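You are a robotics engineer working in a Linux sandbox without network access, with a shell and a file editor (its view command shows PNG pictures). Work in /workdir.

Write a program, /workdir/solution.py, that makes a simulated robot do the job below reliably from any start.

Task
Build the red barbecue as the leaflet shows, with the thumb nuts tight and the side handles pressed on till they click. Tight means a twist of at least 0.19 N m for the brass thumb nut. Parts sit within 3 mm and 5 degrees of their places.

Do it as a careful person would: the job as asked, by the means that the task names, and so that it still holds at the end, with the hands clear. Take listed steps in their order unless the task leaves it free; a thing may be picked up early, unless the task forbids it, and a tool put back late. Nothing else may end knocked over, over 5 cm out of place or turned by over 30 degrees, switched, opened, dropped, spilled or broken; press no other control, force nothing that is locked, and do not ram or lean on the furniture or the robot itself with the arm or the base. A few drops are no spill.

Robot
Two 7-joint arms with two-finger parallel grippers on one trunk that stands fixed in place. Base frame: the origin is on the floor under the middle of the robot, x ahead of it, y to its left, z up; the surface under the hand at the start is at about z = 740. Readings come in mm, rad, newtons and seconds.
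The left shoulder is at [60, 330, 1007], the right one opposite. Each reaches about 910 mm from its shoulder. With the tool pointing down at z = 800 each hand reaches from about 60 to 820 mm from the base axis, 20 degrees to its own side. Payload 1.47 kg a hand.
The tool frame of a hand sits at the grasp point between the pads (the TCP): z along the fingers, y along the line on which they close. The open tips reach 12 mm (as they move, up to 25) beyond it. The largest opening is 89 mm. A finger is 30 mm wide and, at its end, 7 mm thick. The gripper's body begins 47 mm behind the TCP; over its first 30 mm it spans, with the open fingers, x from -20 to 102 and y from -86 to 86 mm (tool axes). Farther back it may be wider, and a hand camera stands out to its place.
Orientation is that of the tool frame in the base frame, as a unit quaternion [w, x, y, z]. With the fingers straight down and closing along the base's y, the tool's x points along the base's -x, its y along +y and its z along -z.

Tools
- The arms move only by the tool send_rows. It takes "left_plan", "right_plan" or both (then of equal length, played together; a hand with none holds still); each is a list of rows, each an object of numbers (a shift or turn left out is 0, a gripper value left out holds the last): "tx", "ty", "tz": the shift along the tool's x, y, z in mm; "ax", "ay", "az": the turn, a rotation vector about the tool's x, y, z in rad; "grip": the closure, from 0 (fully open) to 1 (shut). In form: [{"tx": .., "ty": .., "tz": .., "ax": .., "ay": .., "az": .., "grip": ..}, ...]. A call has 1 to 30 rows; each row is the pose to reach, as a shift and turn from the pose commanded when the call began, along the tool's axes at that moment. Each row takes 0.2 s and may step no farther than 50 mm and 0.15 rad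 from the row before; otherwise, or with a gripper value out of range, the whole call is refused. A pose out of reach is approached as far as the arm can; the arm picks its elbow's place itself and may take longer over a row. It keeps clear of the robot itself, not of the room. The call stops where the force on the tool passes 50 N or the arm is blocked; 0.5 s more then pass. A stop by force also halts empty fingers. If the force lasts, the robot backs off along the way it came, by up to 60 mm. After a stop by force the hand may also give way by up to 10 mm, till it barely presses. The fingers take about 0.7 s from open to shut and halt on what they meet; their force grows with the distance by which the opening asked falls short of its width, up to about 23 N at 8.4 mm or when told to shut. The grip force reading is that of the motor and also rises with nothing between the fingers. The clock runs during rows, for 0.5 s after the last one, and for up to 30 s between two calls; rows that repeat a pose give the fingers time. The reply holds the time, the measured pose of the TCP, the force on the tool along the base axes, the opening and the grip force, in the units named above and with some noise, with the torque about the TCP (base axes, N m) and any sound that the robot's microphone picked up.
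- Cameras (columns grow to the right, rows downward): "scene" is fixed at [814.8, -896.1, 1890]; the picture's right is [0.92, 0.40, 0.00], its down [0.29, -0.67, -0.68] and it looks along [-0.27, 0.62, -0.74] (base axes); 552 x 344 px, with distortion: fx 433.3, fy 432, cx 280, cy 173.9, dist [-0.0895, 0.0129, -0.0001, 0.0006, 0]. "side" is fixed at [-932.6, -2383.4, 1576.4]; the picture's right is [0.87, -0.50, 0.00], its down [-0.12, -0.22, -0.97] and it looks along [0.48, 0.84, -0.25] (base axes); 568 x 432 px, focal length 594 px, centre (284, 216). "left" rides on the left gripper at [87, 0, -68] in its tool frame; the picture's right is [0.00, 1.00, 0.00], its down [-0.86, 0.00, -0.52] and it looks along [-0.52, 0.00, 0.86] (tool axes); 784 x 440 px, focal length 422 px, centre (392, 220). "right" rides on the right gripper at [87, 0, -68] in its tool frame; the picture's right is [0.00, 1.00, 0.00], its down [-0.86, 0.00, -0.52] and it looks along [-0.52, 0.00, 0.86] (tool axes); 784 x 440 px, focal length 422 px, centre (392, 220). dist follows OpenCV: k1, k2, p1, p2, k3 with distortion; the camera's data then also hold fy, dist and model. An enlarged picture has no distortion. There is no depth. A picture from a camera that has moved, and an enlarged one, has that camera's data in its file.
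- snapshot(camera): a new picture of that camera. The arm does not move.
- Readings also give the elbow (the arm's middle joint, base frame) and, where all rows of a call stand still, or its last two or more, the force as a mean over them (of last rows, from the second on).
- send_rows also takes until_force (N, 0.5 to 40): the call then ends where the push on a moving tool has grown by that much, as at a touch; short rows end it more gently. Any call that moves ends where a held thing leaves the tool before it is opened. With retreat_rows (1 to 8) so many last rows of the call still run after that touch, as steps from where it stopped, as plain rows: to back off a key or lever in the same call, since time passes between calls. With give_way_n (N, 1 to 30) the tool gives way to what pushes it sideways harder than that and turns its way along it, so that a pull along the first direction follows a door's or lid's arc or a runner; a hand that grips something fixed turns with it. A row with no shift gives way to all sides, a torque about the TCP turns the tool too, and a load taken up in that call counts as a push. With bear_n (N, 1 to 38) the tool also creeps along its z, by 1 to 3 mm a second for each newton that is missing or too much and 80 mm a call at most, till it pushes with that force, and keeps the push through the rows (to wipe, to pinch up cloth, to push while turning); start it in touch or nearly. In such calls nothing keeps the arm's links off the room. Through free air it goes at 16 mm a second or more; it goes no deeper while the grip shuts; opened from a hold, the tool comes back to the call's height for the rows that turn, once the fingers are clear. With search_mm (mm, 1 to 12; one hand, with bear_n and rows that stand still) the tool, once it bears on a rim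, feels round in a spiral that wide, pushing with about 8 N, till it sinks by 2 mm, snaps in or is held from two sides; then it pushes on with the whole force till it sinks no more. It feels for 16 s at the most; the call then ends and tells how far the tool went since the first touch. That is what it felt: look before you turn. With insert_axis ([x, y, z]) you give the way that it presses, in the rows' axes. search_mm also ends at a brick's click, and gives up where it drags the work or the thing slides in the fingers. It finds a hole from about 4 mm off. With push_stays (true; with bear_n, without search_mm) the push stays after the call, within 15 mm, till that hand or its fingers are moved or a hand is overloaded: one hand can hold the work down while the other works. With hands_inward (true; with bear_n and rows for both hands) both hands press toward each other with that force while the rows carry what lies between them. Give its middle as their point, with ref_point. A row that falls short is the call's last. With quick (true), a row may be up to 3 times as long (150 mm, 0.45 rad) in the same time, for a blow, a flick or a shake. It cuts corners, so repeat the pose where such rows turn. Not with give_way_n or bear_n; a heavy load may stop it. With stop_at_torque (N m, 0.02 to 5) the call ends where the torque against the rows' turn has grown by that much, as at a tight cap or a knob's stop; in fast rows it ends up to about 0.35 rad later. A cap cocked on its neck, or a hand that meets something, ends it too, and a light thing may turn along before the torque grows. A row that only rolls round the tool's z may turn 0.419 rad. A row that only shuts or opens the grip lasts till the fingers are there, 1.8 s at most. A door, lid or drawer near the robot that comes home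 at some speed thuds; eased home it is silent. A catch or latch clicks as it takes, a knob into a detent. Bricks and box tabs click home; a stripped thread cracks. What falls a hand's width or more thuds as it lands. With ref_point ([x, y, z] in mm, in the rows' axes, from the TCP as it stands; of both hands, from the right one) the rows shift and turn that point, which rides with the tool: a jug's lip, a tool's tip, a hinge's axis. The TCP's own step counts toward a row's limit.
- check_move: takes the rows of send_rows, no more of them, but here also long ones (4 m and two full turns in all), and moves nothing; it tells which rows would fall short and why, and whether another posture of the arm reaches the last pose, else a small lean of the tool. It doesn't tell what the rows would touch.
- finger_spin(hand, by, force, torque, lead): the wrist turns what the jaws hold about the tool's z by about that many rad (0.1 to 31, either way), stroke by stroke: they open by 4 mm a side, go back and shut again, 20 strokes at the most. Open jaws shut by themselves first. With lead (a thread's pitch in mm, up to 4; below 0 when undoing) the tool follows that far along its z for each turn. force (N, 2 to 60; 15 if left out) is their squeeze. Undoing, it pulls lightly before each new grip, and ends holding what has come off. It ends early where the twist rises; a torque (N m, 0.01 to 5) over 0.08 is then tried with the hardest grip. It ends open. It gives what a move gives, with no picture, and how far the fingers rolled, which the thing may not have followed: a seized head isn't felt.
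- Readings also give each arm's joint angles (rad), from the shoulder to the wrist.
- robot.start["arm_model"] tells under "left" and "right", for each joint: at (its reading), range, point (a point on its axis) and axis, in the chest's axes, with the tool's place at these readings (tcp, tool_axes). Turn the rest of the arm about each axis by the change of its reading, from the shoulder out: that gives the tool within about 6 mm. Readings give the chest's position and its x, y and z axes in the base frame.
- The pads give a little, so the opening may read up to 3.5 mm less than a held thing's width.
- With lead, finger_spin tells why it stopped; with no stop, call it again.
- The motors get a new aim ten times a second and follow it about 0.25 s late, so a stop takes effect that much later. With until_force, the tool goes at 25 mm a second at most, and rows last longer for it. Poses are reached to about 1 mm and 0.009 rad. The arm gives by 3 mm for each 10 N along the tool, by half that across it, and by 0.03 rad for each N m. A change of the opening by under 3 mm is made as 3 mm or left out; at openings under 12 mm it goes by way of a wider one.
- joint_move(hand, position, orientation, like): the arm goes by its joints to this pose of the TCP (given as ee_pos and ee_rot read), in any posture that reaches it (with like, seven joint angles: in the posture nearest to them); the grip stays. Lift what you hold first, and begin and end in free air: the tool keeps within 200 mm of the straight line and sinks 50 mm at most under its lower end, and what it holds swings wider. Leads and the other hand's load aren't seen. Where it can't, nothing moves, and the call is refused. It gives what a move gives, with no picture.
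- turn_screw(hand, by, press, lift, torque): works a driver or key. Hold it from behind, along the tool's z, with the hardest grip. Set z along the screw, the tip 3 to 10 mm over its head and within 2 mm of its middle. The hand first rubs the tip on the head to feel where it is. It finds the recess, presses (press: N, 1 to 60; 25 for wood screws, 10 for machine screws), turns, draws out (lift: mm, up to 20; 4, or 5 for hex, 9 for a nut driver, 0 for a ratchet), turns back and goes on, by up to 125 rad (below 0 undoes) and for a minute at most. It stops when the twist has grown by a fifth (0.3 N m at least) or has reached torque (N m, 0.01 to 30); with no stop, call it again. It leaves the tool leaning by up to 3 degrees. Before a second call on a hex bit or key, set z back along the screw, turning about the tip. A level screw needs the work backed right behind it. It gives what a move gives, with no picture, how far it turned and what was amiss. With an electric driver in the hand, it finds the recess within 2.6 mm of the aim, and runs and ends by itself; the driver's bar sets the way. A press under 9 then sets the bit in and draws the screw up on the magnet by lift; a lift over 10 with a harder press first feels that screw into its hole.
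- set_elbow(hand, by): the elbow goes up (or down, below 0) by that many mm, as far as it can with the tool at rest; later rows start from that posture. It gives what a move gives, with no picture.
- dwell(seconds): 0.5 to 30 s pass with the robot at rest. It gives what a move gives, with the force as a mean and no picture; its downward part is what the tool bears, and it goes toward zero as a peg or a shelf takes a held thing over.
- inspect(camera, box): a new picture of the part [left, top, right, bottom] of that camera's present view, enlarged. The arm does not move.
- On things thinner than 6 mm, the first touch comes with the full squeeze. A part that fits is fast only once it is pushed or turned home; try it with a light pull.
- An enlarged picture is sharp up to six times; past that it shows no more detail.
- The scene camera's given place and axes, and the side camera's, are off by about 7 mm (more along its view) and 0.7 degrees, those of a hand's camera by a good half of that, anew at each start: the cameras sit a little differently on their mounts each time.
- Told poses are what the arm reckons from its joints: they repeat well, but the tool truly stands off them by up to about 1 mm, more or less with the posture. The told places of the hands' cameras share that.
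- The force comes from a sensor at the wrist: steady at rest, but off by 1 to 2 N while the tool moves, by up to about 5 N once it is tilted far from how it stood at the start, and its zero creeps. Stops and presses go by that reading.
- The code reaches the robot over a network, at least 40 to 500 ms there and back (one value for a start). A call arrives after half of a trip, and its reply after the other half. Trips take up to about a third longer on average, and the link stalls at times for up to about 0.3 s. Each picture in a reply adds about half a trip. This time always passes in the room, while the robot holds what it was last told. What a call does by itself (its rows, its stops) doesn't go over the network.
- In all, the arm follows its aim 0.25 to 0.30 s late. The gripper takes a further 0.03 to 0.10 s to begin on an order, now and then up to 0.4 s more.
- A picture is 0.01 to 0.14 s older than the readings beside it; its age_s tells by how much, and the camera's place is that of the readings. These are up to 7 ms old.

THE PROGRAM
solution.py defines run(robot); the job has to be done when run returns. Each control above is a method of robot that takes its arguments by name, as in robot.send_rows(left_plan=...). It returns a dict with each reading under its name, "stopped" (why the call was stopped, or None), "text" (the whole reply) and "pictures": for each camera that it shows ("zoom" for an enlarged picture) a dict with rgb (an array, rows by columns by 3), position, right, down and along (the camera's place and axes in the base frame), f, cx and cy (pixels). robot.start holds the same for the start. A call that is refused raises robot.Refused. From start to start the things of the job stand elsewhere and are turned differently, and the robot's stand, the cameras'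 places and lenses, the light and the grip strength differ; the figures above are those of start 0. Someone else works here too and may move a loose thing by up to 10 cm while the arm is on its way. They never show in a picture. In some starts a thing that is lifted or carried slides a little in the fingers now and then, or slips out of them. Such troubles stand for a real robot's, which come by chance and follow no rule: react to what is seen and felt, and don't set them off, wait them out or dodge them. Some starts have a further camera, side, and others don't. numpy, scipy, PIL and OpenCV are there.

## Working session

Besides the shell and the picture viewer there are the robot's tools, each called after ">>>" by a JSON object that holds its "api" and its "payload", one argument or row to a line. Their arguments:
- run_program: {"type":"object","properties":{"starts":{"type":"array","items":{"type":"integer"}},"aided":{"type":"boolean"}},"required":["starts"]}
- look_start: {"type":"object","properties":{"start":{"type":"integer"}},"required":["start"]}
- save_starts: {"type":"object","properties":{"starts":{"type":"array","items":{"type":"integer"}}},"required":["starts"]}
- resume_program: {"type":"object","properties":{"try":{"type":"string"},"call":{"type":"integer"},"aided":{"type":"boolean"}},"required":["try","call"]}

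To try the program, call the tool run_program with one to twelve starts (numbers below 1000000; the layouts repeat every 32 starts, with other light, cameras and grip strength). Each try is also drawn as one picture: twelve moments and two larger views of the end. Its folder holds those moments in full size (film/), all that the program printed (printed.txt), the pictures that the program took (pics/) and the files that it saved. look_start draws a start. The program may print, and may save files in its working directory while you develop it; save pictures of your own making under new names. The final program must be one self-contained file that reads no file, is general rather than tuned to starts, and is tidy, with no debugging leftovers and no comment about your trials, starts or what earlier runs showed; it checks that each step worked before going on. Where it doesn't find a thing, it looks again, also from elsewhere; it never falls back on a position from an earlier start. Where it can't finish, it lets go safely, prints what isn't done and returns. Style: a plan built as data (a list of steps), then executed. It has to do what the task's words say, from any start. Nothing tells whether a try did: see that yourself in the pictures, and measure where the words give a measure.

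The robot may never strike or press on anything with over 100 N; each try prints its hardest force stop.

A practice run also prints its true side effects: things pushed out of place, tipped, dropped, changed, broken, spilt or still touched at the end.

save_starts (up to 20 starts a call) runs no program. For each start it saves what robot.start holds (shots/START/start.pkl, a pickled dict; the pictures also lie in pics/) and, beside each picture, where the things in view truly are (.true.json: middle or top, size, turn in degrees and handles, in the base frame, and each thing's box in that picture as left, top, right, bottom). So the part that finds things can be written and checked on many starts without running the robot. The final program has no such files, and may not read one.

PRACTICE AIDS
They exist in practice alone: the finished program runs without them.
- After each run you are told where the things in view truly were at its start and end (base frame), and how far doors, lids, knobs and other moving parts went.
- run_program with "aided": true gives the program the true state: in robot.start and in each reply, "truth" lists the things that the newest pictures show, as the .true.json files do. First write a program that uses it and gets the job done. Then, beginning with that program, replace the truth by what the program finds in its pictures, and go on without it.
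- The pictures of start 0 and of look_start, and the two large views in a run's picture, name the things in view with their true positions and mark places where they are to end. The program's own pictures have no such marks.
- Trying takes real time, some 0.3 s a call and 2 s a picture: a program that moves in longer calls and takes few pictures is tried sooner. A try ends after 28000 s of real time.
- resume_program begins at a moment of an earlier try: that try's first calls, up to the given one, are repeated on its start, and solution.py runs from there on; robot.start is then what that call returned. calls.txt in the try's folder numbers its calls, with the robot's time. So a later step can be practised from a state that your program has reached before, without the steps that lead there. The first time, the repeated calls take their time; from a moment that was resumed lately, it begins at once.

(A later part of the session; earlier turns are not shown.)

```bash
cd /workdir && cat src/10_geometry.py src/15_models.py
```

```text
"""Builds the red table barbecue in the order of its leaflet.

Units are mm, rad and N.  A pose is a 4 x 4 matrix.  The hand cameras are calibrated on the
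firebox, parts are found by fitting solid models to the edges in the pictures, and each part is
measured in the hand over its place, set down by feel and measured again.
"""
import collections
import contextlib
import functools
import itertools
from dataclasses import dataclass, field

import cv2
import numpy as np
from numpy.linalg import inv as inverse
from scipy import ndimage
from scipy.optimize import least_squares
from scipy.spatial.distance import cdist
from scipy.spatial.transform import Rotation

TABLE_Z = 740.0
HANDS = ("left", "right")
OTHER = {"left": "right", "right": "left"}
SIDE = {"left": 1.0, "right": -1.0}
UP = np.array([0.0, 0.0, 1.0])


# ---------------------------------------------------------------------------------------------
# Poses
# ---------------------------------------------------------------------------------------------

def pose(position=(0, 0, 0), turn=(0, 0, 0)):
    """The pose with this position and rotation vector."""
    matrix = np.eye(4)
    matrix[:3, :3] = cv2.Rodrigues(np.array(turn, float))[0]
    matrix[:3, 3] = position
    return matrix


def flat(x, y, z=0.0, yaw=0.0):
    """An upright pose."""
    return pose((x, y, z), (0, 0, yaw))


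def carry(matrix, points):
    """Points of a frame, expressed in the frame that its pose is given in."""
    return np.asarray(points, float) @ matrix[:3, :3].T + matrix[:3, 3]


def raised(matrix, height):
    return pose((0, 0, height)) @ matrix


def turn_of(matrix):
    return Rotation.from_matrix(matrix[:3, :3]).as_rotvec()


def yaw_of(matrix):
    return np.arctan2(matrix[1, 0], matrix[0, 0])


def tilt_of(matrix):
    return np.arccos(np.clip(matrix[2, 2], -1, 1))


def apart(a, b):
    """Distance and angle between two poses."""
    step = inverse(a) @ b
    return np.linalg.norm(step[:3, 3]), np.linalg.norm(turn_of(step))


def wrap(angle, period=2 * np.pi):
    return (angle + period / 2) % period - period / 2


def unit(vectors):
    return vectors / np.maximum(np.linalg.norm(vectors, axis=-1, keepdims=True), 1e-9)


# ---------------------------------------------------------------------------------------------
# Solid models
# ---------------------------------------------------------------------------------------------

def ring(radius, z, x=0.0, y=0.0, corners=24):
    angles = (np.arange(corners) + 0.5) * 2 * np.pi / corners
    radius /= np.cos(np.pi / corners / 1.4)
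    return np.c_[x + radius * np.cos(angles), y + radius * np.sin(angles), np.full(corners, z)]


def rod(radius, low, high, x=0.0, y=0.0, top_radius=None):
    """An upright cylinder or cone.  Every solid is convex and given by its two end faces."""
    return np.array([ring(radius, low, x, y), ring(top_radius or radius, high, x, y)])


def prism(axis, outline, low, high):
    """A solid along an axis (0, 1, 2), its outline given in the two other coordinates."""
    return np.array([np.insert(np.array(outline, float), axis, end, axis=1) for end in (low, high)])


def block(x0, x1, y0, y1, z0, z1):
    return prism(2, [(x0, y0), (x1, y0), (x1, y1), (x0, y1)], z0, z1)


def lying_rod(axis, radius, low, high, across, z):
    return prism(axis, ring(radius, 0, across, z)[:, :2], low, high)


def guide(axis, low, high, inner, outer, z0, z1, bevel, drop):
    """A wall whose upper edge is bevelled on the inner side."""
    top = inner + np.sign(outer - inner) * bevel
    return prism(axis, [(inner, z0), (outer, z0), (outer, z1), (top, z1), (inner, z1 - drop)], low, high)


def patch(x0, x1, y0, y1, z):
    return block(x0, x1, y0, y1, z, z)[0]


def mirrored(shapes, axis):
    flip = np.ones(3)
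    flip[axis] = -1
    return list(shapes) + [shape * flip for shape in shapes]


def repeated(shapes, axis, offsets):
    return [shape + offset * np.eye(3)[axis] for offset in offsets for shape in shapes]


class Model:
    """Convex solids, with points along their edges and along the outlines (marks) on their upper faces.

    Details are solids that show but are too small to hide or to hit anything.
    """

    def __init__(self, solids, marks=(), spacing=1.5, details=()):
        self.solids, self.marks, self.details, self.planes, edges = solids, marks, details, [], []
        for a, b in (*solids, *details):
            middle = (a.mean(0) + b.mean(0)) / 2
            a_next, b_next = np.roll(a, -1, 0), np.roll(b, -1, 0)
            normals = unit(np.vstack([np.cross(b_next - a, a_next - b), np.cross(a, a_next).sum(0),
                                      np.cross(b, b_next).sum(0)]))
            anchors = np.vstack([(a + a_next + b + b_next) / 4, a[0], b[0]])
            normals *= np.sign(((anchors - middle) * normals).sum(1))[:, None]
            self.planes.append(np.c_[normals, (normals * anchors).sum(1)])
            sides = normals[:-2]
            edges += [np.c_[a, b, sides, np.roll(sides, 1, 0)],
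                      np.c_[a, a_next, sides, np.tile(normals[-2], (len(a), 1))],
                      np.c_[b, b_next, sides, np.tile(normals[-1], (len(a), 1))]]
        for mark in marks:
            edges.append(np.c_[mark, np.roll(mark, -1, 0), np.tile([0, 0, 1, 0, 0, 0], (len(mark), 1))])
        self.planes = self.planes[:len(solids)]
        self.corners = np.vstack([solid.reshape(-1, 3) for solid in solids])
        self.bounds = np.array([(s.min((0, 1)), s.max((0, 1))) for s in solids])
        self.low, self.high = self.corners.min(0), self.corners.max(0)
        edges = np.vstack(edges)
        counts = (np.linalg.norm(edges[:, 3:6] - edges[:, :3], axis=1) / spacing + 0.937).astype(int)
        share = np.concatenate([(np.arange(n) + 0.5) / max(n, 1) for n in counts])[:, None]
        edges = np.repeat(edges, counts, axis=0)
        self.points = edges[:, :3] * (1 - share) + edges[:, 3:6] * share
        self.tangents = unit(edges[:, 3:6] - edges[:, :3])
        self.normals = edges[:, 6:].reshape(-1, 2, 3)
        self.sharp = (self.normals[:, 0] * self.normals[:, 1]).sum(1) < 0.9
        probes = np.vstack([self.corners, self.points])
        self.probes = probes[np.unique((probes / 3).round(), axis=0, return_index=True)[1]]

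    def outline(self, eye):
        """Which edge points are creases or silhouettes as seen from this point."""
        facing = np.einsum("nij,nj->ni", self.normals, eye - self.points) > 0
        return np.where(self.sharp, facing.any(1), facing[:, 0] != facing[:, 1])

    def hides(self, points, eye, margin=-0.05):
        """Which points lie behind or in a solid, grown by the margin, as seen from this point."""
        points = np.ascontiguousarray(points.T)
        rays = eye[:, None] - points
        rays[np.abs(rays) < 1e-6] = 1e-6

        def crossed(low, high):
            a, b = ((side.T[..., None] - points[:, None]) / rays[:, None] for side in (low - abs(margin), high + abs(margin)))
            return np.minimum(a, b).max(0).clip(0) <= np.maximum(a, b).min(0)

        hidden = np.zeros(points.shape[1], bool)
        if crossed(self.low[None], self.high[None]).any():
            for planes, near in zip(self.planes, crossed(self.bounds[:, 0], self.bounds[:, 1])):
                if near.any():
                    slope = planes[:, :3] @ rays[:, near]
                    slope[np.abs(slope) < 1e-9] = 1e-9
                    reach = (planes[:, 3:] + margin - planes[:, :3] @ points[:, near]) / slope
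                    hidden[near] |= np.where(slope < 0, reach, 0).max(0).clip(0) < np.where(slope > 0, reach, 1).min(0)
        return hidden

    def distance(self, points, enough):
        """About how far the nearest point is from a solid, if nearer than enough; below 0 inside."""
        points = np.ascontiguousarray(points.T)
        points = points[:, ((points > self.low[:, None] - enough) & (points < self.high[:, None] + enough)).all(0)]
        if points.size:
            near = ((self.bounds[:, 0] < points.max(1) + enough) & (self.bounds[:, 1] > points.min(1) - enough)).all(1)
            for planes in itertools.compress(self.planes, near):
                enough = min(enough, (planes[:, :3] @ points - planes[:, 3:]).max(0).min())
        return enough


@dataclass(eq=False)
class Thing:
    """A model at a pose."""
    model: Model
    pose: np.ndarray

    def at(self, new_pose):
        return Thing(self.model, new_pose)

    def middle(self):
        return carry(self.pose, (self.model.low + self.model.high) / 2)

    def radius(self):
        return np.linalg.norm(self.model.high - self.model.low) / 2

    def probes(self):
        return carry(self.pose, self.model.probes)

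    def distance(self, points, enough):
        """How near these points come, if nearer than enough."""
        return self.model.distance(carry(inverse(self.pose), points), enough)


def joined(first, *others):
    """The things as one, with the pose of the first."""
    def shapes(name):
        return [carry(inverse(first.pose) @ thing.pose, shape)
                for thing in (first, *others) for shape in getattr(thing.model, name)]

    return Thing(Model(shapes("solids"), shapes("marks"), 2.0, shapes("details")), first.pose)


def clearance(thing, others, enough):
    """The smallest gap between the thing and the others, if smaller than enough."""
    probes = thing.probes()
    for other in others:
        if np.linalg.norm(thing.middle() - other.middle()) < thing.radius() + other.radius() + enough:
            enough = min(other.distance(probes, enough), thing.distance(other.probes(), enough))
    return enough


# ---------------------------------------------------------------------------------------------
# The barbecue, the things around it and the gripper
# ---------------------------------------------------------------------------------------------

BAYS = (118.0, 0.0, -118.0)
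STUD_X, STUD_TOP, BURNER_SEAT, TAB = 82.6, 67.0, 56.0, 3.0
NUT_HEIGHT, NUT_COLLAR, NUT_HEAD = 16.0, 4.7, 10.3


def firebox_model():
    """x runs from the knobs to the back; the origin is on the table under the middle of the body."""
    bevel = (3.0, 4.5)
    end = [block(127, 130.5, -177, 177, 46, 102), block(117.9, 130.5, -175.2, 175.2, 102, 104.8),
           *repeated([guide(1, -20, 20, 126.2, 130.2, 104.8, 113.2, *bevel)], 1, BAYS),
           *repeated([prism(0, [(-1.9, 104.8), (1.9, 104.8), (1.9, 108), (0.6, 112), (-0.6, 112), (-1.9, 108)],
                            117.9, 130.5)], 1, (-59, 59)),
           *mirrored([guide(0, 100, 130.5, 175.2, 180.2, 104.8, 113.2, *bevel)], 1),
           *repeated(mirrored([block(102, 127, 18.1, 34.1, 77.5, 81), guide(0, 102, 127, 28, 34.1, 81, 90.2, *bevel),
                               guide(1, 18.1, 28, 114, 127, 81, 90.2, *bevel)], 1), 1, BAYS)]
    bay = [block(STUD_X - 12.7, STUD_X + 12.7, -12.7, 12.7, 46, BURNER_SEAT), *peg(3, BURNER_SEAT, STUD_TOP, STUD_X, 0),
           block(-91.8, -82, -10.1, 10.1, 46, BURNER_SEAT), lying_rod(0, 3.8, -127, -112, 0, 65.5),
           *mirrored([guide(0, -91.8, -82, 10.1, 17, 46, 72.2, *bevel)], 1)]
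    side = [block(-130.5, 130.5, 177, 180.2, 46, 104.8), block(6.3, 17.7, 19.3, 98.7, 46, 59.5),
            *repeated(peg(2.8, 59.5, 68.7, 12, 0), 1, (29, 89)), block(-49.5, 49.5, 180.2, 221.6, 76, 79),
            *repeated(peg(4, 79, 90.2, 0, 209), 0, (-35, 35)), rod(11.1, 71.4, 105, 112, 192)]
    body = [block(-130.5, 130.5, -180.2, 180.2, 42, 46), block(-158.6, -130.5, -178.8, 178.8, 38, 98)]
    marks = mirrored([ring(7.8, 105, 112, 192)], 1) + [ring(radius, 71.3, -102, -212) for radius in (23.4, 27.8)]
    return Model(body + mirrored(end, 0) + repeated(bay, 1, BAYS) + mirrored(side, 1), marks, 2.0)


def peg(radius, low, high, x, y):
    return [rod(radius, low, high - 1.2, x, y), rod(radius, high - 1.2, high, x, y, radius - 1.2)]


def fingertip(opening):
    """How far the fingertips reach beyond the grasp point."""
    return 24.9 - 0.00256 * (opening - 18) ** 2


@functools.cache
def gripper_model(opening, whole):
    """The fingers and their body in the tool frame; if whole, also the camera and the wrist."""
    tip, half = fingertip(opening), opening / 2
    elbow_y, elbow_z = np.interp(opening, (0, 27, 53, 89), (49, 61, 71, 82)), -42 - 0.29 * opening
    finger = [block(-15, 15, half, half + 6.5, tip - 42, tip), block(-15, 15, half, half + 12.5, tip - 44, tip - 11),
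              prism(0, [(half, tip - 40), (half + 15, tip - 40), (elbow_y + 5, elbow_z + 4), (elbow_y + 5, elbow_z - 12),
                        (half, elbow_z - 12)], -19, 19)]
    solids = mirrored(finger, 1) + [block(-35, 35, -49, 49, -150, -45)]
    if whole:
        solids += [block(-58, -35, -35, 35, -116, -80), block(35, 106, -45, 45, -110, -58), rod(52, -300, -150)]
    return Model(solids, spacing=6.0)


FIREBOX = firebox_model()
KNOBS = Model([*repeated([lying_rod(0, 17, -180, -158.6, 0, 68)], 1, BAYS), lying_rod(1, 7, 178.8, 208, -144, 66),
               rod(28, 66, 71.3, -102, -212), *mirrored(mirrored([rod(12, 0, 42, 105, 155)], 0), 1)], spacing=6.0)
TABLE = Model([block(-375, 375, -600, 600, -30, 0)], spacing=30.0)
WALL_AND_SHELF = Model([block(378, 480, -700, 700, 0, 900), block(-800, 380, 620, 700, 0, 900)], spacing=40.0)
LEAFLET = Model([prism(1, [(0, 1), (166, 300), (168, 299), (2, 0)], -210, 210), block(2, 194, -210, 210, 0, 1)],
                spacing=4.0)
BOARD = Model([block(-120, 120, -50, 50, 0, 14), *repeated([rod(2.4, 14, 22, -39, 25)], 0, (-56, 0, 56))], spacing=2.0)
BOARD_HOLES = (flat(90, 25, 4), flat(90, -25, 4))
PEDESTAL = Model([rod(72, 0, 330)], spacing=15.0)


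@dataclass(eq=False)
class Kind:
    """A kind of part.  Its origin is on its underside, its x along its length."""
    name: str
    count: int
    model: Model
    tone: str
    turns: int          # in how many directions it looks the same; 0 if it is round
    width: float        # between the fingers
    sides: tuple        # the heights between which the fingers may hold it
    holds: tuple        # where along its length they may, the best place first
    lead: float         # how far it goes down from the first touch to its seat
    seen_at: float = 0  # the height at which it shows best from above, if not its middle


def burner_model():
    def section(x, half):
        return prism(0, half + [(-y, z) for y, z in half[::-1]], x, x)[0]

    neck = np.array([section(-14.8, [(13.9, 0), (14, 2.7), (13.9, TAB)]), section(-32.1, [(5, 1.5), (9.3, 9.4), (5, 17.7)])])
    ports = repeated(mirrored([block(-41.9, -40.1, 5.8, 7.6, 14, 16.7)], 1), 0, -6 * np.arange(18))
    return Model([block(-14.8, 15, -14, 14, 0, TAB), neck, lying_rod(0, 9.1, -157, -32.1, 0, 9.4),
                  lying_rod(0, 9.6, -186, -157, 0, 9.4)], [ring(3.5, TAB), patch(-181, -163, -3, 3, 19.4)], 1.3, ports)


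BURNER = Kind("burner", 3, burner_model(), "steel", 1, 18.0, (2, 18), (-70, -95, -55), 17.0)
NUT = Kind("thumb nut", 3, Model([rod(2.9, -0.1, 0), rod(7.7, 0, NUT_COLLAR), rod(12, NUT_COLLAR, NUT_HEIGHT)],
                                 [ring(2.9, NUT_HEIGHT)], 0.8), "brass", 0, 24.0, (6, NUT_HEIGHT), (0,), 9.0, 18.0)
CHANNEL = Kind("flame channel", 2, Model([block(-45, 45, -6.5, 6.5, 0, 14)], repeated([ring(3.2, 14)], 0, (-30, 30)), 1.0),
               "steel", 2, 13.0, (3, 14), (0, -15, 15, -30, 30), 10.0)
TENT = Kind("heat tent", 3, Model([prism(0, [(-27, 0), (27, 0), (27, 8.6), (0, 20), (-27, 8.6)], -113, 113)], spacing=2.0),
            "black", 2, 54.0, (1.5, 8.6), (0, -15, 15), 10.0)
GRATE = Kind("grate", 3, Model(mirrored([block(118.5, 125, -56, 56, 0, 13)], 0) + repeated(
    [block(-118.5, 118.5, -3, 3, 0, 13)], 1, np.arange(-2, 3) * 26.5), spacing=2.0), "black", 2, 59.0, (2, 13), (0,), 9.0)
HANDLE = Kind("side handle", 2, Model([block(-56, 56, -11, 11, 0, 13), prism(0, [
    (-12.2, 14), (12.2, 14), (12.2, 19.8), (11.3, 21.9), (9.2, 22.8), (-9.2, 22.8), (-11.3, 21.9), (-12.2, 19.8)], -57.4, 57.4)]),
    "black", 2, 24.4, (10, 20), (0, -20, 20, -40, 40), 12.0)
CUP = Kind("grease cup", 1, Model([rod(19, 0, 3, top_radius=22), rod(22, 3, 24), rod(25.5, 24, 26), rod(22, 26, 42)],
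                                  [ring(21, 42)], 1.0),
           "steel", 0, 44.0, (28, 42), (0,), 24.0)
POST = Kind("rack post", 2, Model([rod(4.5, 0, 1.5, top_radius=6), rod(6, 1.5, 108), rod(3.6, 108, 121.5),
                                   rod(3.6, 121.5, 124, top_radius=1.6)], spacing=1.0),
            "steel", 0, 12.0, (68, 108), (0,), 31.0, 116.0)
RACK = Kind("warming rack", 1, Model(
    mirrored([rod(9.4, 0, 16, 192), block(179, 183.4, -28, 28, 0, 16)], 0)
    + [lying_rod(0, 2, -179, 179, 13 * index, 14) for index in range(-2, 3)], mirrored([ring(4.2, 16, 192)], 0)),
    "steel", 2, 56.0, (5, 16), (0,), 17.0, 13.0)
KINDS = (NUT, GRATE, TENT, RACK, BURNER, HANDLE, CUP, CHANNEL, POST)
```

```bash
cd /workdir && cat src/20_vision.py src/25_finding.py
```

```text
# ---------------------------------------------------------------------------------------------
# Fitting models to pictures
# ---------------------------------------------------------------------------------------------

class Sight:
    """What a hand camera sees from a pose in the base frame."""

    def __init__(self, camera, grippers=()):
        self.camera, self.grippers = camera, list(grippers)
        self.size, self.focal, self.centre = np.array([784, 440]), 422.0, np.array([391.5, 219.5])

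    def pixels(self, points):
        local = carry(inverse(self.camera), points)
        return local[..., :2] / np.maximum(local[..., 2:], 1.0) * self.focal + self.centre

    def scale(self, points):
        """Pixels to the mm at the distance of these points."""
        return self.focal / max(np.median(carry(inverse(self.camera), points)[..., 2]), 30.0)

    def shows(self, points, blockers):
        pixels = self.pixels(points)
        shown = (pixels > 2).all(1) & (pixels < self.size - 3).all(1)
        for blocker, margin in [(gripper, 2.0) for gripper in self.grippers] + [(thing, -0.3) for thing in blockers]:
            if not shown.any():
                break
            back = inverse(blocker.pose)
            shown[shown] = ~blocker.model.hides(carry(back, points[shown]), carry(back, self.camera[:3, 3]), margin)
        return shown

    def motion(self, points, tangents, frame):
        """Each edge point's pixel, its edge's normal, and how it moves along that with the frame."""
        pixels, local = self.pixels(points), carry(inverse(self.camera), points)
        across = unit(self.pixels(points + 0.1 * tangents) - pixels)[:, ::-1] * (-1, 1)
        push = np.c_[across, -(across * local[:, :2]).sum(1) / local[:, 2]] * self.focal / local[:, 2:]
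        push = push @ (frame[:3, :3].T @ self.camera[:3, :3]).T
        return pixels, across, np.c_[push, np.cross(carry(inverse(frame), points), push)]


class View(Sight):
    """A picture of a hand camera."""

    def __init__(self, picture, hand, mount, grippers):
        axes = np.array([picture[name] for name in ("right", "down", "along")]).T
        self.told = pose(picture["position"], Rotation.from_matrix(axes).as_rotvec())
        super().__init__(self.told @ mount, grippers)
        self.rgb, self.hand, self.mount, self.images = picture["rgb"], hand, mount, {}
        self.before = None      # an earlier view from the same place; what that shows too is background
        self.size = np.array(self.rgb.shape[1::-1])
        self.focal, self.centre = picture["f"], np.array([picture["cx"], picture["cy"]]) - 0.5

    def colours(self, blur):
        """The logarithm of the colours, blurred by about so many pixels."""
        return log_colours(self, 0.6 * 2 ** max(0, round(np.log2(blur / 0.6))))

    def grain(self):
        """The step between neighbouring pixels that is no more than noise."""
        image = self.colours(0.6)[::4]
        return 0.012 + 1.5 * np.median(np.linalg.norm(image[:, 1:] - image[:, :-1], axis=2))


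@functools.lru_cache(12)
def log_colours(view, blur):
    return np.log(cv2.GaussianBlur(view.rgb.astype(np.float32), (0, 0), blur) + 20)


def edge_directions(image, blur, grain):
    """The direction of the edges at each pixel, as a vector of twice its angle."""
    right, down = (np.atleast_3d(cv2.Sobel(image, -1, *order, scale=blur / 8)) for order in ((1, 0), (0, 1)))
    across, along, both = (right * right).sum(2), (down * down).sum(2), (right * down).sum(2)
    directions = np.dstack([along - across, -2 * both]) / (across + along + (1.5 * grain) ** 2)[..., None]
    return cv2.GaussianBlur(directions.astype(np.float32), (0, 0), blur / 2)


def sample(image, pixels, border=cv2.BORDER_REPLICATE):
    pixels = pixels.clip(-9, 9999).astype(np.float32)
    return cv2.remap(image, pixels[..., 0], pixels[..., 1], cv2.INTER_LINEAR, borderMode=border)


def visible_edges(thing, view, blockers, most=900):
    """Points and tangents, in the base frame, of the thing's edges that the view shows."""
    model = thing.model
    eye = carry(inverse(thing.pose), view.camera[:3, 3])
    foreshortening = np.linalg.norm(np.cross(model.tangents, unit(eye - model.points)), axis=1)
    chosen = np.flatnonzero(model.outline(eye) & (np.arange(len(model.points)) * 0.618 % 1 < 1.1 * foreshortening))
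    chosen = chosen[view.shows(carry(thing.pose, model.points[chosen]), [])]
    chosen = chosen[::len(chosen) // (2 * most) + 1]
    chosen = chosen[view.shows(carry(thing.pose, model.points[chosen]), blockers)]
    chosen = chosen[~model.hides(model.points[chosen], eye)]
    return carry(thing.pose, model.points[chosen]), model.tangents[chosen] @ thing.pose[:3, :3].T


class Edges:
    """What a picture shows across a model's edges, and how these would move with the model."""

    def __init__(self, view, points, tangents, reach, frame):
        scale = view.scale(points)
        self.reach, self.blur = max(reach * scale, 0.9), max(0.25 * scale, 0.5)
        pixels, self.across, self.jacobian = view.motion(points, tangents, frame)
        along = self.across[:, ::-1] * (1, -1)
        step = max(0.5, self.reach / 8)
        offsets = np.arange(-2 * self.reach - 3 * step, 2 * self.reach + 3.1 * step, step)
        spots = self.across[:, None] * offsets[:, None] + along[:, None] * max(1.5, 0.4 * scale) * np.c_[-1:2][..., None, None]

        def steps_in(picture, pixels):
            profile = sum(sample(picture.colours(max(step, 0.12 * scale)), pixels[:, None] + line) for line in spots) / 3
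            return profile[:, 2:] - profile[:, :-2]

        steps = steps_in(view, pixels)
        rise = np.linalg.norm(steps, axis=2)
        if view.before:
            same = view.before.pixels(carry(view.told @ view.mount @ inverse(view.camera), points))
            rise = np.minimum(rise, np.linalg.norm(steps - steps_in(view.before, same), axis=2))
        before, middle, after = rise[:, :-2], rise[:, 1:-1], rise[:, 2:]
        peak = (middle > before) & (middle >= after)
        self.offsets = offsets[2:-2] + step * peak * 0.5 * (after - before) / (np.abs(2 * middle - before - after) + 1e-6)
        faint = view.grain + 0.25 * middle.max(1, keepdims=True)
        self.strength = peak * middle ** 3 / (middle ** 3 + faint ** 3)

    def pull(self, shift):
        """Where each point is drawn to, and how surely, once the model has shifted so."""
        weights = self.strength * np.exp(-0.5 * ((self.offsets - (self.jacobian @ shift)[:, None]) / self.reach) ** 2)
        total = weights.sum(1)
        return (weights * self.offsets).sum(1) / (total + 1e-9), total / (total + 0.3) / (8 * self.blur ** 2)

    def match(self, shift):
        misses = (self.offsets - (self.jacobian @ shift)[:, None]) / (1.8 * self.blur)
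        return (self.strength * np.exp(-0.5 * misses ** 2)).max(1)


@dataclass
class Fit:
    pose: np.ndarray
    match: float = 0.0      # the share of the edges that the pictures show where they should
    weakest: float = 0.0    # that of the edges that fix it along its length or across it, whichever is less
    information: np.ndarray = None

    def merit(self):
        return 0.7 * self.match + 0.3 * self.weakest

    def convinces(self):
        return self.match > 0.38 and self.weakest > 0.25


def fit(thing, views, blockers, spread, reaches, frame=None):
    """Moves the thing until its edges lie on those of the pictures.

    spread tells how far it is likely to shift and turn along the axes of the frame, reaches how
    many mm from its edges the pictures are searched in each round.
    """
    frame = thing.pose if frame is None else frame
    prior = np.diag(np.maximum(spread, 1e-6) ** -2.0)
    local, total, result = inverse(frame) @ thing.pose, np.zeros(6), Fit(thing.pose)
    for reach in reaches:
        seen = [(view, *visible_edges(thing.at(result.pose), view, blockers)) for view in views]
        views = [view for view, points, _ in seen if len(points)]
        edges = [Edges(view, points, tangents, reach, frame @ pose(total[:3]))
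                 for view, points, tangents in seen if len(points) > 5]
        if not edges:
            return Fit(thing.pose)
        shift = np.zeros(6)
        for _ in range(6):
            information, drawn = np.zeros((6, 6)), -prior @ total
            for edge in edges:
                target, weight = edge.pull(shift)
                information += edge.jacobian.T @ (edge.jacobian * weight[:, None])
                drawn += edge.jacobian.T @ (weight * target)
            shift = np.linalg.solve(information + prior, drawn)
        total += shift
        matches = np.concatenate([edge.match(shift) for edge in edges])
        shares = (unit(np.vstack([edge.jacobian[:, :3] for edge in edges])) @ local[:3, :2]) ** 2
        result = Fit(frame @ pose(total[:3], total[3:]) @ local, matches.mean(),
                     ((matches @ shares + 2 * matches.mean()) / (shares.sum(0) + 2)).min(), information)
    return result


def grid(*axes):
    """All points of a grid, given (half range, step) or 0 for each axis."""
    ticks = [np.arange(-round(axis[0] / axis[1]), round(axis[0] / axis[1]) + 1) * axis[1] if axis else [0.0]
             for axis in axes]
    return np.stack(np.meshgrid(*ticks, indexing="ij"), axis=-1)


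def scan(thing, views, blockers, shifts, step, frame=None, count=3):
    """The poses on a grid of shifts, step mm apart, where the thing's edges agree best with the pictures."""
    frame = thing.pose if frame is None else frame
    moves = shifts.reshape(-1, 6)
    turns = frame[:3, :3] @ Rotation.from_rotvec(moves[:, 3:]).as_matrix()
    places = carry(frame, moves[:, :3])
    scores = np.zeros(len(moves))
    for view in views:
        points, tangents = visible_edges(thing, view, blockers)
        if len(points) > 5:
            blur = max(step * view.scale(points) * 0.7, 1.2)
            directions = edge_directions(view.colours(blur / 2), blur, view.grain)
            ends = carry(inverse(frame), np.stack([points, points + 0.5 * tangents])[:, ::len(points) // 250 + 1])
            for first in range(0, len(moves), 500):
                part = slice(first, first + 500)
                pixels = view.pixels(ends[:, None] @ turns[part].transpose(0, 2, 1) + places[part, None])
                right, down = unit(pixels[1] - pixels[0]).transpose(2, 0, 1)
                found = sample(directions, pixels[0], cv2.BORDER_CONSTANT)
                agreement = found[..., 0] * (right ** 2 - down ** 2) + found[..., 1] * 2 * right * down
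                scores[part] += agreement.mean(1) * len(points)
    scores = scores.reshape(shifts.shape[:-1])
    peaks = np.flatnonzero(scores == ndimage.maximum_filter(scores, 3))
    best = peaks[np.argsort(-scores.flat[peaks])[:count]]
    return [frame @ pose(moves[index, :3], moves[index, 3:]) @ inverse(frame) @ thing.pose for index in best]


def best_fit(thing, poses, views, blockers, spread, reaches, frame=None):
    fits = [fit(thing.at(start), views, blockers, spread, reaches, frame) for start in poses]
    return max(fits, key=Fit.merit, default=Fit(thing.pose))


def locate(thing, views, blockers, spread, bounds, frame):
    """The fit of a thing that is likely off by no more than the spread, but may be anywhere within the bounds."""
    near = fit(thing, views, blockers, spread, (1.5, 0.8, 0.4), frame)
    if min(near.match, near.weakest + 0.1) > 0.62:
        return near
    steps = np.repeat([2.0, 2.5 / thing.radius()], 3)
    poses = scan(thing, views, blockers, grid(*zip(bounds, steps)), 2.0, frame, count=4)
    far = best_fit(thing, poses, views, blockers, np.maximum(spread, np.divide(bounds, 2)), (2, 1.2, 0.8, 0.4), frame)
    return far if far.merit() > near.merit() + 0.05 else near


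ARM_ERROR = np.array([0.4, 0.4, 0.4, 0.001, 0.001, 0.001])
MOUNT_ERROR = np.array([4.0, 4.0, 6.0, 0.008, 0.008, 0.008])


def twist_of(matrix):
    return np.r_[matrix[:3, 3], turn_of(matrix)]


def calibrate(firebox, views, mounts, rough):
    """Finds the firebox's pose and the cameras' mounts that agree best with the views; tells how many agree."""
    sightings = []
    for view in views:
        if len(visible_edges(firebox, view, [])[0]) < 300:
            continue
        if rough:
            poses = scan(firebox, [view], [], grid((20, 2.5), (20, 2.5), (15, 5), 0, 0, 0), 2.5, view.camera)
            seen = best_fit(firebox, poses, [view], [], 2 * MOUNT_ERROR, (3, 1.5, 1), view.camera)
        else:
            seen = fit(firebox, [view], [], 3 * ARM_ERROR, (1.5, 0.7), view.camera)
        if seen.match > 0.4:
            doubt = np.linalg.inv(seen.information + 1e-6 * np.eye(6)) + np.diag(ARM_ERROR ** 2)
            sightings.append((view, inverse(view.camera) @ seen.pose, np.linalg.cholesky(np.linalg.inv(doubt)).T))

    def unpack(values):
        return (firebox.pose @ pose(values[:3], values[3:6]),
                {hand: pose(part[:3], part[3:]) for hand, part in zip(HANDS, values[6:].reshape(2, 6))})

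    def errors(values):
        place, tried = unpack(values)
        standing = [(place[2, 3] - TABLE_Z) / 0.2, place[2, 0] / 3e-4, place[2, 1] / 3e-4]
        return np.concatenate([standing, values[6:] / np.tile(MOUNT_ERROR, 2)] + [
            root @ twist_of(inverse(view.told @ tried[view.hand]) @ place @ inverse(seen))
            for view, seen, root in sightings])

    start = np.r_[np.zeros(6), twist_of(mounts["left"]), twist_of(mounts["right"])]
    solution = least_squares(errors, start, loss="soft_l1", f_scale=2.0, x_scale=np.tile(MOUNT_ERROR, 3))
    firebox.pose, found = unpack(solution.x)
    mounts.update(found)
    for view in views:
        view.camera = view.told @ mounts[view.hand]
    return {hand: sum(view.hand == hand for view, _, _ in sightings) for hand in HANDS}


# ---------------------------------------------------------------------------------------------
# Finding things by their colours
# ---------------------------------------------------------------------------------------------

def silhouette(view, things, grow=0):
    """The pixels that these things cover."""
    mask = np.zeros(view.size[::-1], np.uint8)
    for thing in things:
        key = (id(thing.model), (inverse(view.camera) @ thing.pose).round(3).tobytes())
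        if key not in view.images:
            solids = [carry(thing.pose, solid.reshape(-1, 3)) for solid in thing.model.solids]
            view.images[key] = [cv2.convexHull(view.pixels(corners).clip(-3e4, 3e4).round().astype(np.int32))
                                for corners in solids if carry(inverse(view.camera), corners)[:, 2].max() > 5]
        for outline in view.images[key]:
            cv2.fillConvexPoly(mask, outline, 1)
    return cv2.dilate(mask, np.ones((2 * grow + 1,) * 2, np.uint8)) > 0


def tones(view, table, covers):
    """How far each pixel is grey, dark and brass, compared with the wood of the table."""
    if "tones" not in view.images:
        red, green, blue = np.log(cv2.GaussianBlur(view.rgb.astype(np.float32), (0, 0), 1.0) + 6).transpose(2, 0, 1)
        cool, yellow, light = blue - red, green - (red + blue) / 2, (red + green + blue) / 3
        bare = silhouette(view, [table]) & ~silhouette(view, [*view.grippers, *covers], 4)
        if bare.sum() < 2000:
            bare[:] = True
        counts, steps = np.histogram(cool[bare], np.arange(-1.2, 0.5, 0.02))
        counts = ndimage.gaussian_filter1d(counts.astype(float), 1.5)
        warmest = np.flatnonzero((counts == ndimage.maximum_filter1d(counts, 7)) & (counts > 0.4 * counts.max()))[0]
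        wood = np.float32(bare & (np.abs(cool - steps[warmest] - 0.04) < 0.1))

        def above_wood(channel):
            usual = np.median(channel[wood > 0])
            return channel - usual - cv2.blur((channel - usual) * wood, (90, 90)) / (cv2.blur(wood, (90, 90)) + 0.05)

        cool, yellow, light = above_wood(cool), above_wood(yellow), light - np.median(light[wood > 0])
        shares = np.dstack([(cool - 0.06) / 0.09, (-light - 0.45) / 0.3, (yellow - 0.07) / 0.06])
        view.images["tones"] = np.uint8(255 * shares.clip(0, 1))
    return view.images["tones"] / np.float32(255)


class Chart:
    """A map of one level, into which the views are merged."""

    def __init__(self, height, centre, half, cell=2.0):
        self.cell, self.corner = cell, np.asarray(centre[:2]) - half
        xs, ys = (self.corner[axis] + np.arange(0, 2 * half[axis], cell) for axis in (0, 1))
        self.points = np.dstack(np.broadcast_arrays(xs[:, None], ys, height))

    def flattened(self, view, image):
        return sample(image.astype(np.float32), view.pixels(self.points), cv2.BORDER_CONSTANT)

    def merged(self, views, covers, layer):
        """The mean of each view's layer where nothing covers it, steep views counting most; else 0."""
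        total, seen = 0.0, 0.01
        for view in views:
            rays = view.camera[:3, 3] - self.points
            free = cv2.erode(self.flattened(view, ~silhouette(view, [*view.grippers, *covers], 2)), None)
            weight = free * (rays[..., 2] ** 2 / (rays * rays).sum(2)) ** 3
            total, seen = total + layer(view) * weight, seen + weight
        return np.float32(total / seen)

    def tone(self, views, table, covers, tone):
        """1 where the level has the tone, -1 where it is bare."""
        def layer(view):
            grey, dark, brass = self.flattened(view, tones(view, table, covers)).transpose(2, 0, 1)
            wood = (1 - grey) * (1 - brass)
            return {"steel": grey * (1 - 0.7 * dark) - wood, "black": grey * dark - wood, "brass": 2 * brass}[tone]
        return self.merged(views, covers, layer)

    def edges(self, views, covers):
        """The direction of the level's edges, as two maps of a vector of twice their angle."""
        return self.merged(views, covers, lambda view: edge_directions(
            self.flattened(view, view.colours(0.6)), 1.5, view.grain).transpose(2, 0, 1))

    def stencil(self, model, yaw, band):
        """How far each cell round the model's middle is from the model, seen from above."""
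        middle = (model.low + model.high) / 2
        radius = int((np.linalg.norm((model.high - middle)[:2]) + band + 4) / self.cell) + 1
        outside = np.ones((2 * radius + 1,) * 2, np.uint8)
        for solid in model.solids:
            corners = carry(flat(0, 0, 0, yaw), solid.reshape(-1, 3) - middle)[:, 1::-1] / self.cell + radius
            cv2.fillConvexPoly(outside, cv2.convexHull((corners * 16).astype(np.int32)), 0, shift=4)
        return cv2.distanceTransform(outside, cv2.DIST_L2, 3) * self.cell

    def best_places(self, model, yaws, score, least, count):
        """The best scores, and the poses on the table that have them; score gives a map for each yaw."""
        peaks = [np.zeros((0, 4))]
        for turn, yaw in enumerate(yaws):
            scores = score(yaw)
            cells = np.argwhere((scores == cv2.dilate(scores, np.ones((7, 7)))) & (scores > least))
            peaks.append(np.c_[scores[tuple(cells.T)], np.full(len(cells), turn), cells])
        peaks, places = np.vstack(peaks), []
        peaks = peaks[np.argsort(-peaks[:, 0])]
        for rank, (value, turn, *cell) in enumerate(peaks):
            beaten = (np.abs(wrap(peaks[:rank, 1] - turn, len(yaws))) < 3) & (np.abs(peaks[:rank, 2:] - cell) < 4).all(1)
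            if not beaten.any():
                middle = flat(*(self.corner + np.array(cell) * self.cell), TABLE_Z, yaws[int(turn)])
                places.append((value, middle @ flat(*-(model.low + model.high)[:2] / 2)))
            if len(places) == count:
                break
        return places

    def places_by_tone(self, model, yaws, tone, band, count):
        """Where the model has the tone and the band round it doesn't."""
        def score(yaw):
            gap = self.stencil(model, yaw, band)
            within, around = (correlate(tone, zone / zone.sum()) for zone in (gap == 0, (gap > 3) & (gap <= 3 + band)))
            return np.minimum(within - around, 4 * within + 0.5) / 2
        return self.best_places(model, yaws, score, 0.25, count)

    def places_by_outline(self, model, yaws, edges, count):
        """Where the model's outline runs along edges."""
        def score(yaw):
            outline = edge_directions(np.float32(self.stencil(model, yaw, 6) == 0)[..., None], 1.5, 0.1)
            return sum(correlate(edges[axis], outline[..., axis]) for axis in (0, 1)) / np.hypot(*outline.T).sum()
        return self.best_places(model, yaws, score, 0.1, count)


def correlate(chart, stencil):
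    return cv2.filter2D(chart, -1, np.float32(stencil), borderType=cv2.BORDER_CONSTANT)


def brass_spot(views, table, covers, guess, reach):
    """The middle of the space round the guess that is brass in all views."""
    points = guess + grid((reach, 2), (reach, 2), (reach, 2)).reshape(-1, 3)
    points = points[points[:, 2] > TABLE_Z]
    score = np.zeros(len(points))
    for view in views:
        if view.shows(guess[None], covers)[0]:
            brass = cv2.GaussianBlur(tones(view, table, covers)[..., 2], (0, 0), 4 * view.scale(guess))
            score += sample(brass, view.pixels(points)[None], cv2.BORDER_CONSTANT)[0]
    return points[score >= 0.9 * score.max()].mean(0)


def on_table(thing, place):
    """The place, raised or lowered until the thing touches the table."""
    return raised(place, TABLE_Z - carry(place, thing.model.corners)[:, 2].min())


def settled(thing):
    """The thing's pose; if that nearly stands on the table, the one that does."""
    standing = flat(*thing.pose[:2, 3], TABLE_Z, yaw_of(thing.pose))
    return standing if tilt_of(thing.pose) < 0.04 and abs(thing.pose[2, 3] - TABLE_Z) < 4 else thing.pose


ON_TABLE = np.array([5.0, 5.0, 0.5, 0.004, 0.004, 0.08])


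def find_lying(kind, count, views, table, covers, centre, half):
    """The poses of up to so many parts of this kind that rest on the table, the surest first."""
    model = kind.model
    chart = Chart(TABLE_Z + (kind.seen_at or 0.6 * model.high[2]), centre, half)
    length = model.high[0] - model.low[0]
    yaws = np.arange(0, 2 * np.pi / kind.turns, np.pi / max(24, length // 6)) if kind.turns else [0.0]
    places = chart.places_by_tone(model, yaws, chart.tone(views, table, covers, kind.tone), 6, 3 * count + 3)
    places = [(score, place) for score, place in places
              if (np.abs(carry(inverse(table.pose), Thing(model, place).middle())[:2]) < TABLE.high[:2]).all()]
    if kind is NUT:
        return [raised(flat(*spot[:2]), spot[2] - NUT_HEAD) for spot in
                (brass_spot(views, table, covers, carry(place, (0, 0, 18)), 20) for _, place in places[:count])]
    spread = ON_TABLE * (1, 1, 1, 1, 1, kind.turns > 0)
    fits = [(score, fit(Thing(model, place), views, covers, spread, (4, 2, 1))) for score, place in places]
    found = []
    for score, result in sorted(fits, key=lambda pair: -pair[0] * pair[1].match ** 2):
        thing = Thing(model, result.pose)
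        if result.match > 0.35 and score * result.match > 0.2 and clearance(thing, found, 1.0) >= 1.0:
            found.append(thing)
    return [settled(thing) for thing in found[:count]]


def find_board(views, covers, centre, half):
    """The fit of the board that the posts stand in."""
    chart = Chart(TABLE_Z + 14, centre, half)
    places = chart.places_by_outline(BOARD, np.arange(60) * np.pi / 60, chart.edges(views, covers), 6)
    stand = joined(Thing(BOARD, np.eye(4)), *(Thing(POST.model, hole) for hole in BOARD_HOLES))
    poses = [place @ turn for _, place in places for turn in (np.eye(4), HALF_TURN)]
    return best_fit(stand, poses, views, covers, ON_TABLE, (3, 1.5))


def fit_nut(centre, views, blockers):
    """The fit of a nut that rests in any attitude with its head at about this point."""
    def tried(head, sway=0.25):
        nut = Thing(NUT.model, head @ flat(0, 0, -NUT_HEAD))
        starts = [nut.pose] + scan(nut, views, [], grid((8, 2), (8, 2), (12, 2), 0, 0, 0), 2.0, pose(centre), 1)
        return best_fit(nut, starts, views, blockers, (3, 3, 3, sway, sway, sway), (2.5, 1.5, 0.8, 0.4), head)

    level = tried(pose(centre), 0.002)
    best = max((tried(flat(*centre, heading) @ pose(turn=(0, tilt, 0))) for tilt in (0.6, 1.57)
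                for heading in np.arange(8) * np.pi / 4), key=Fit.merit)
    best = best if abs(np.sin(tilt_of(best.pose))) > 0.2 and best.match > level.match + 0.02 else level
    overturned = tried(best.pose @ pose((0, 0, NUT_HEAD), (np.pi, 0, 0)), 0.002 if best is level else 0.25)
    collar_shows = tilt_of(overturned.pose) > 2 and overturned.match > 0.87 * best.match
    return overturned if collar_shows or overturned.match > best.match else best
```

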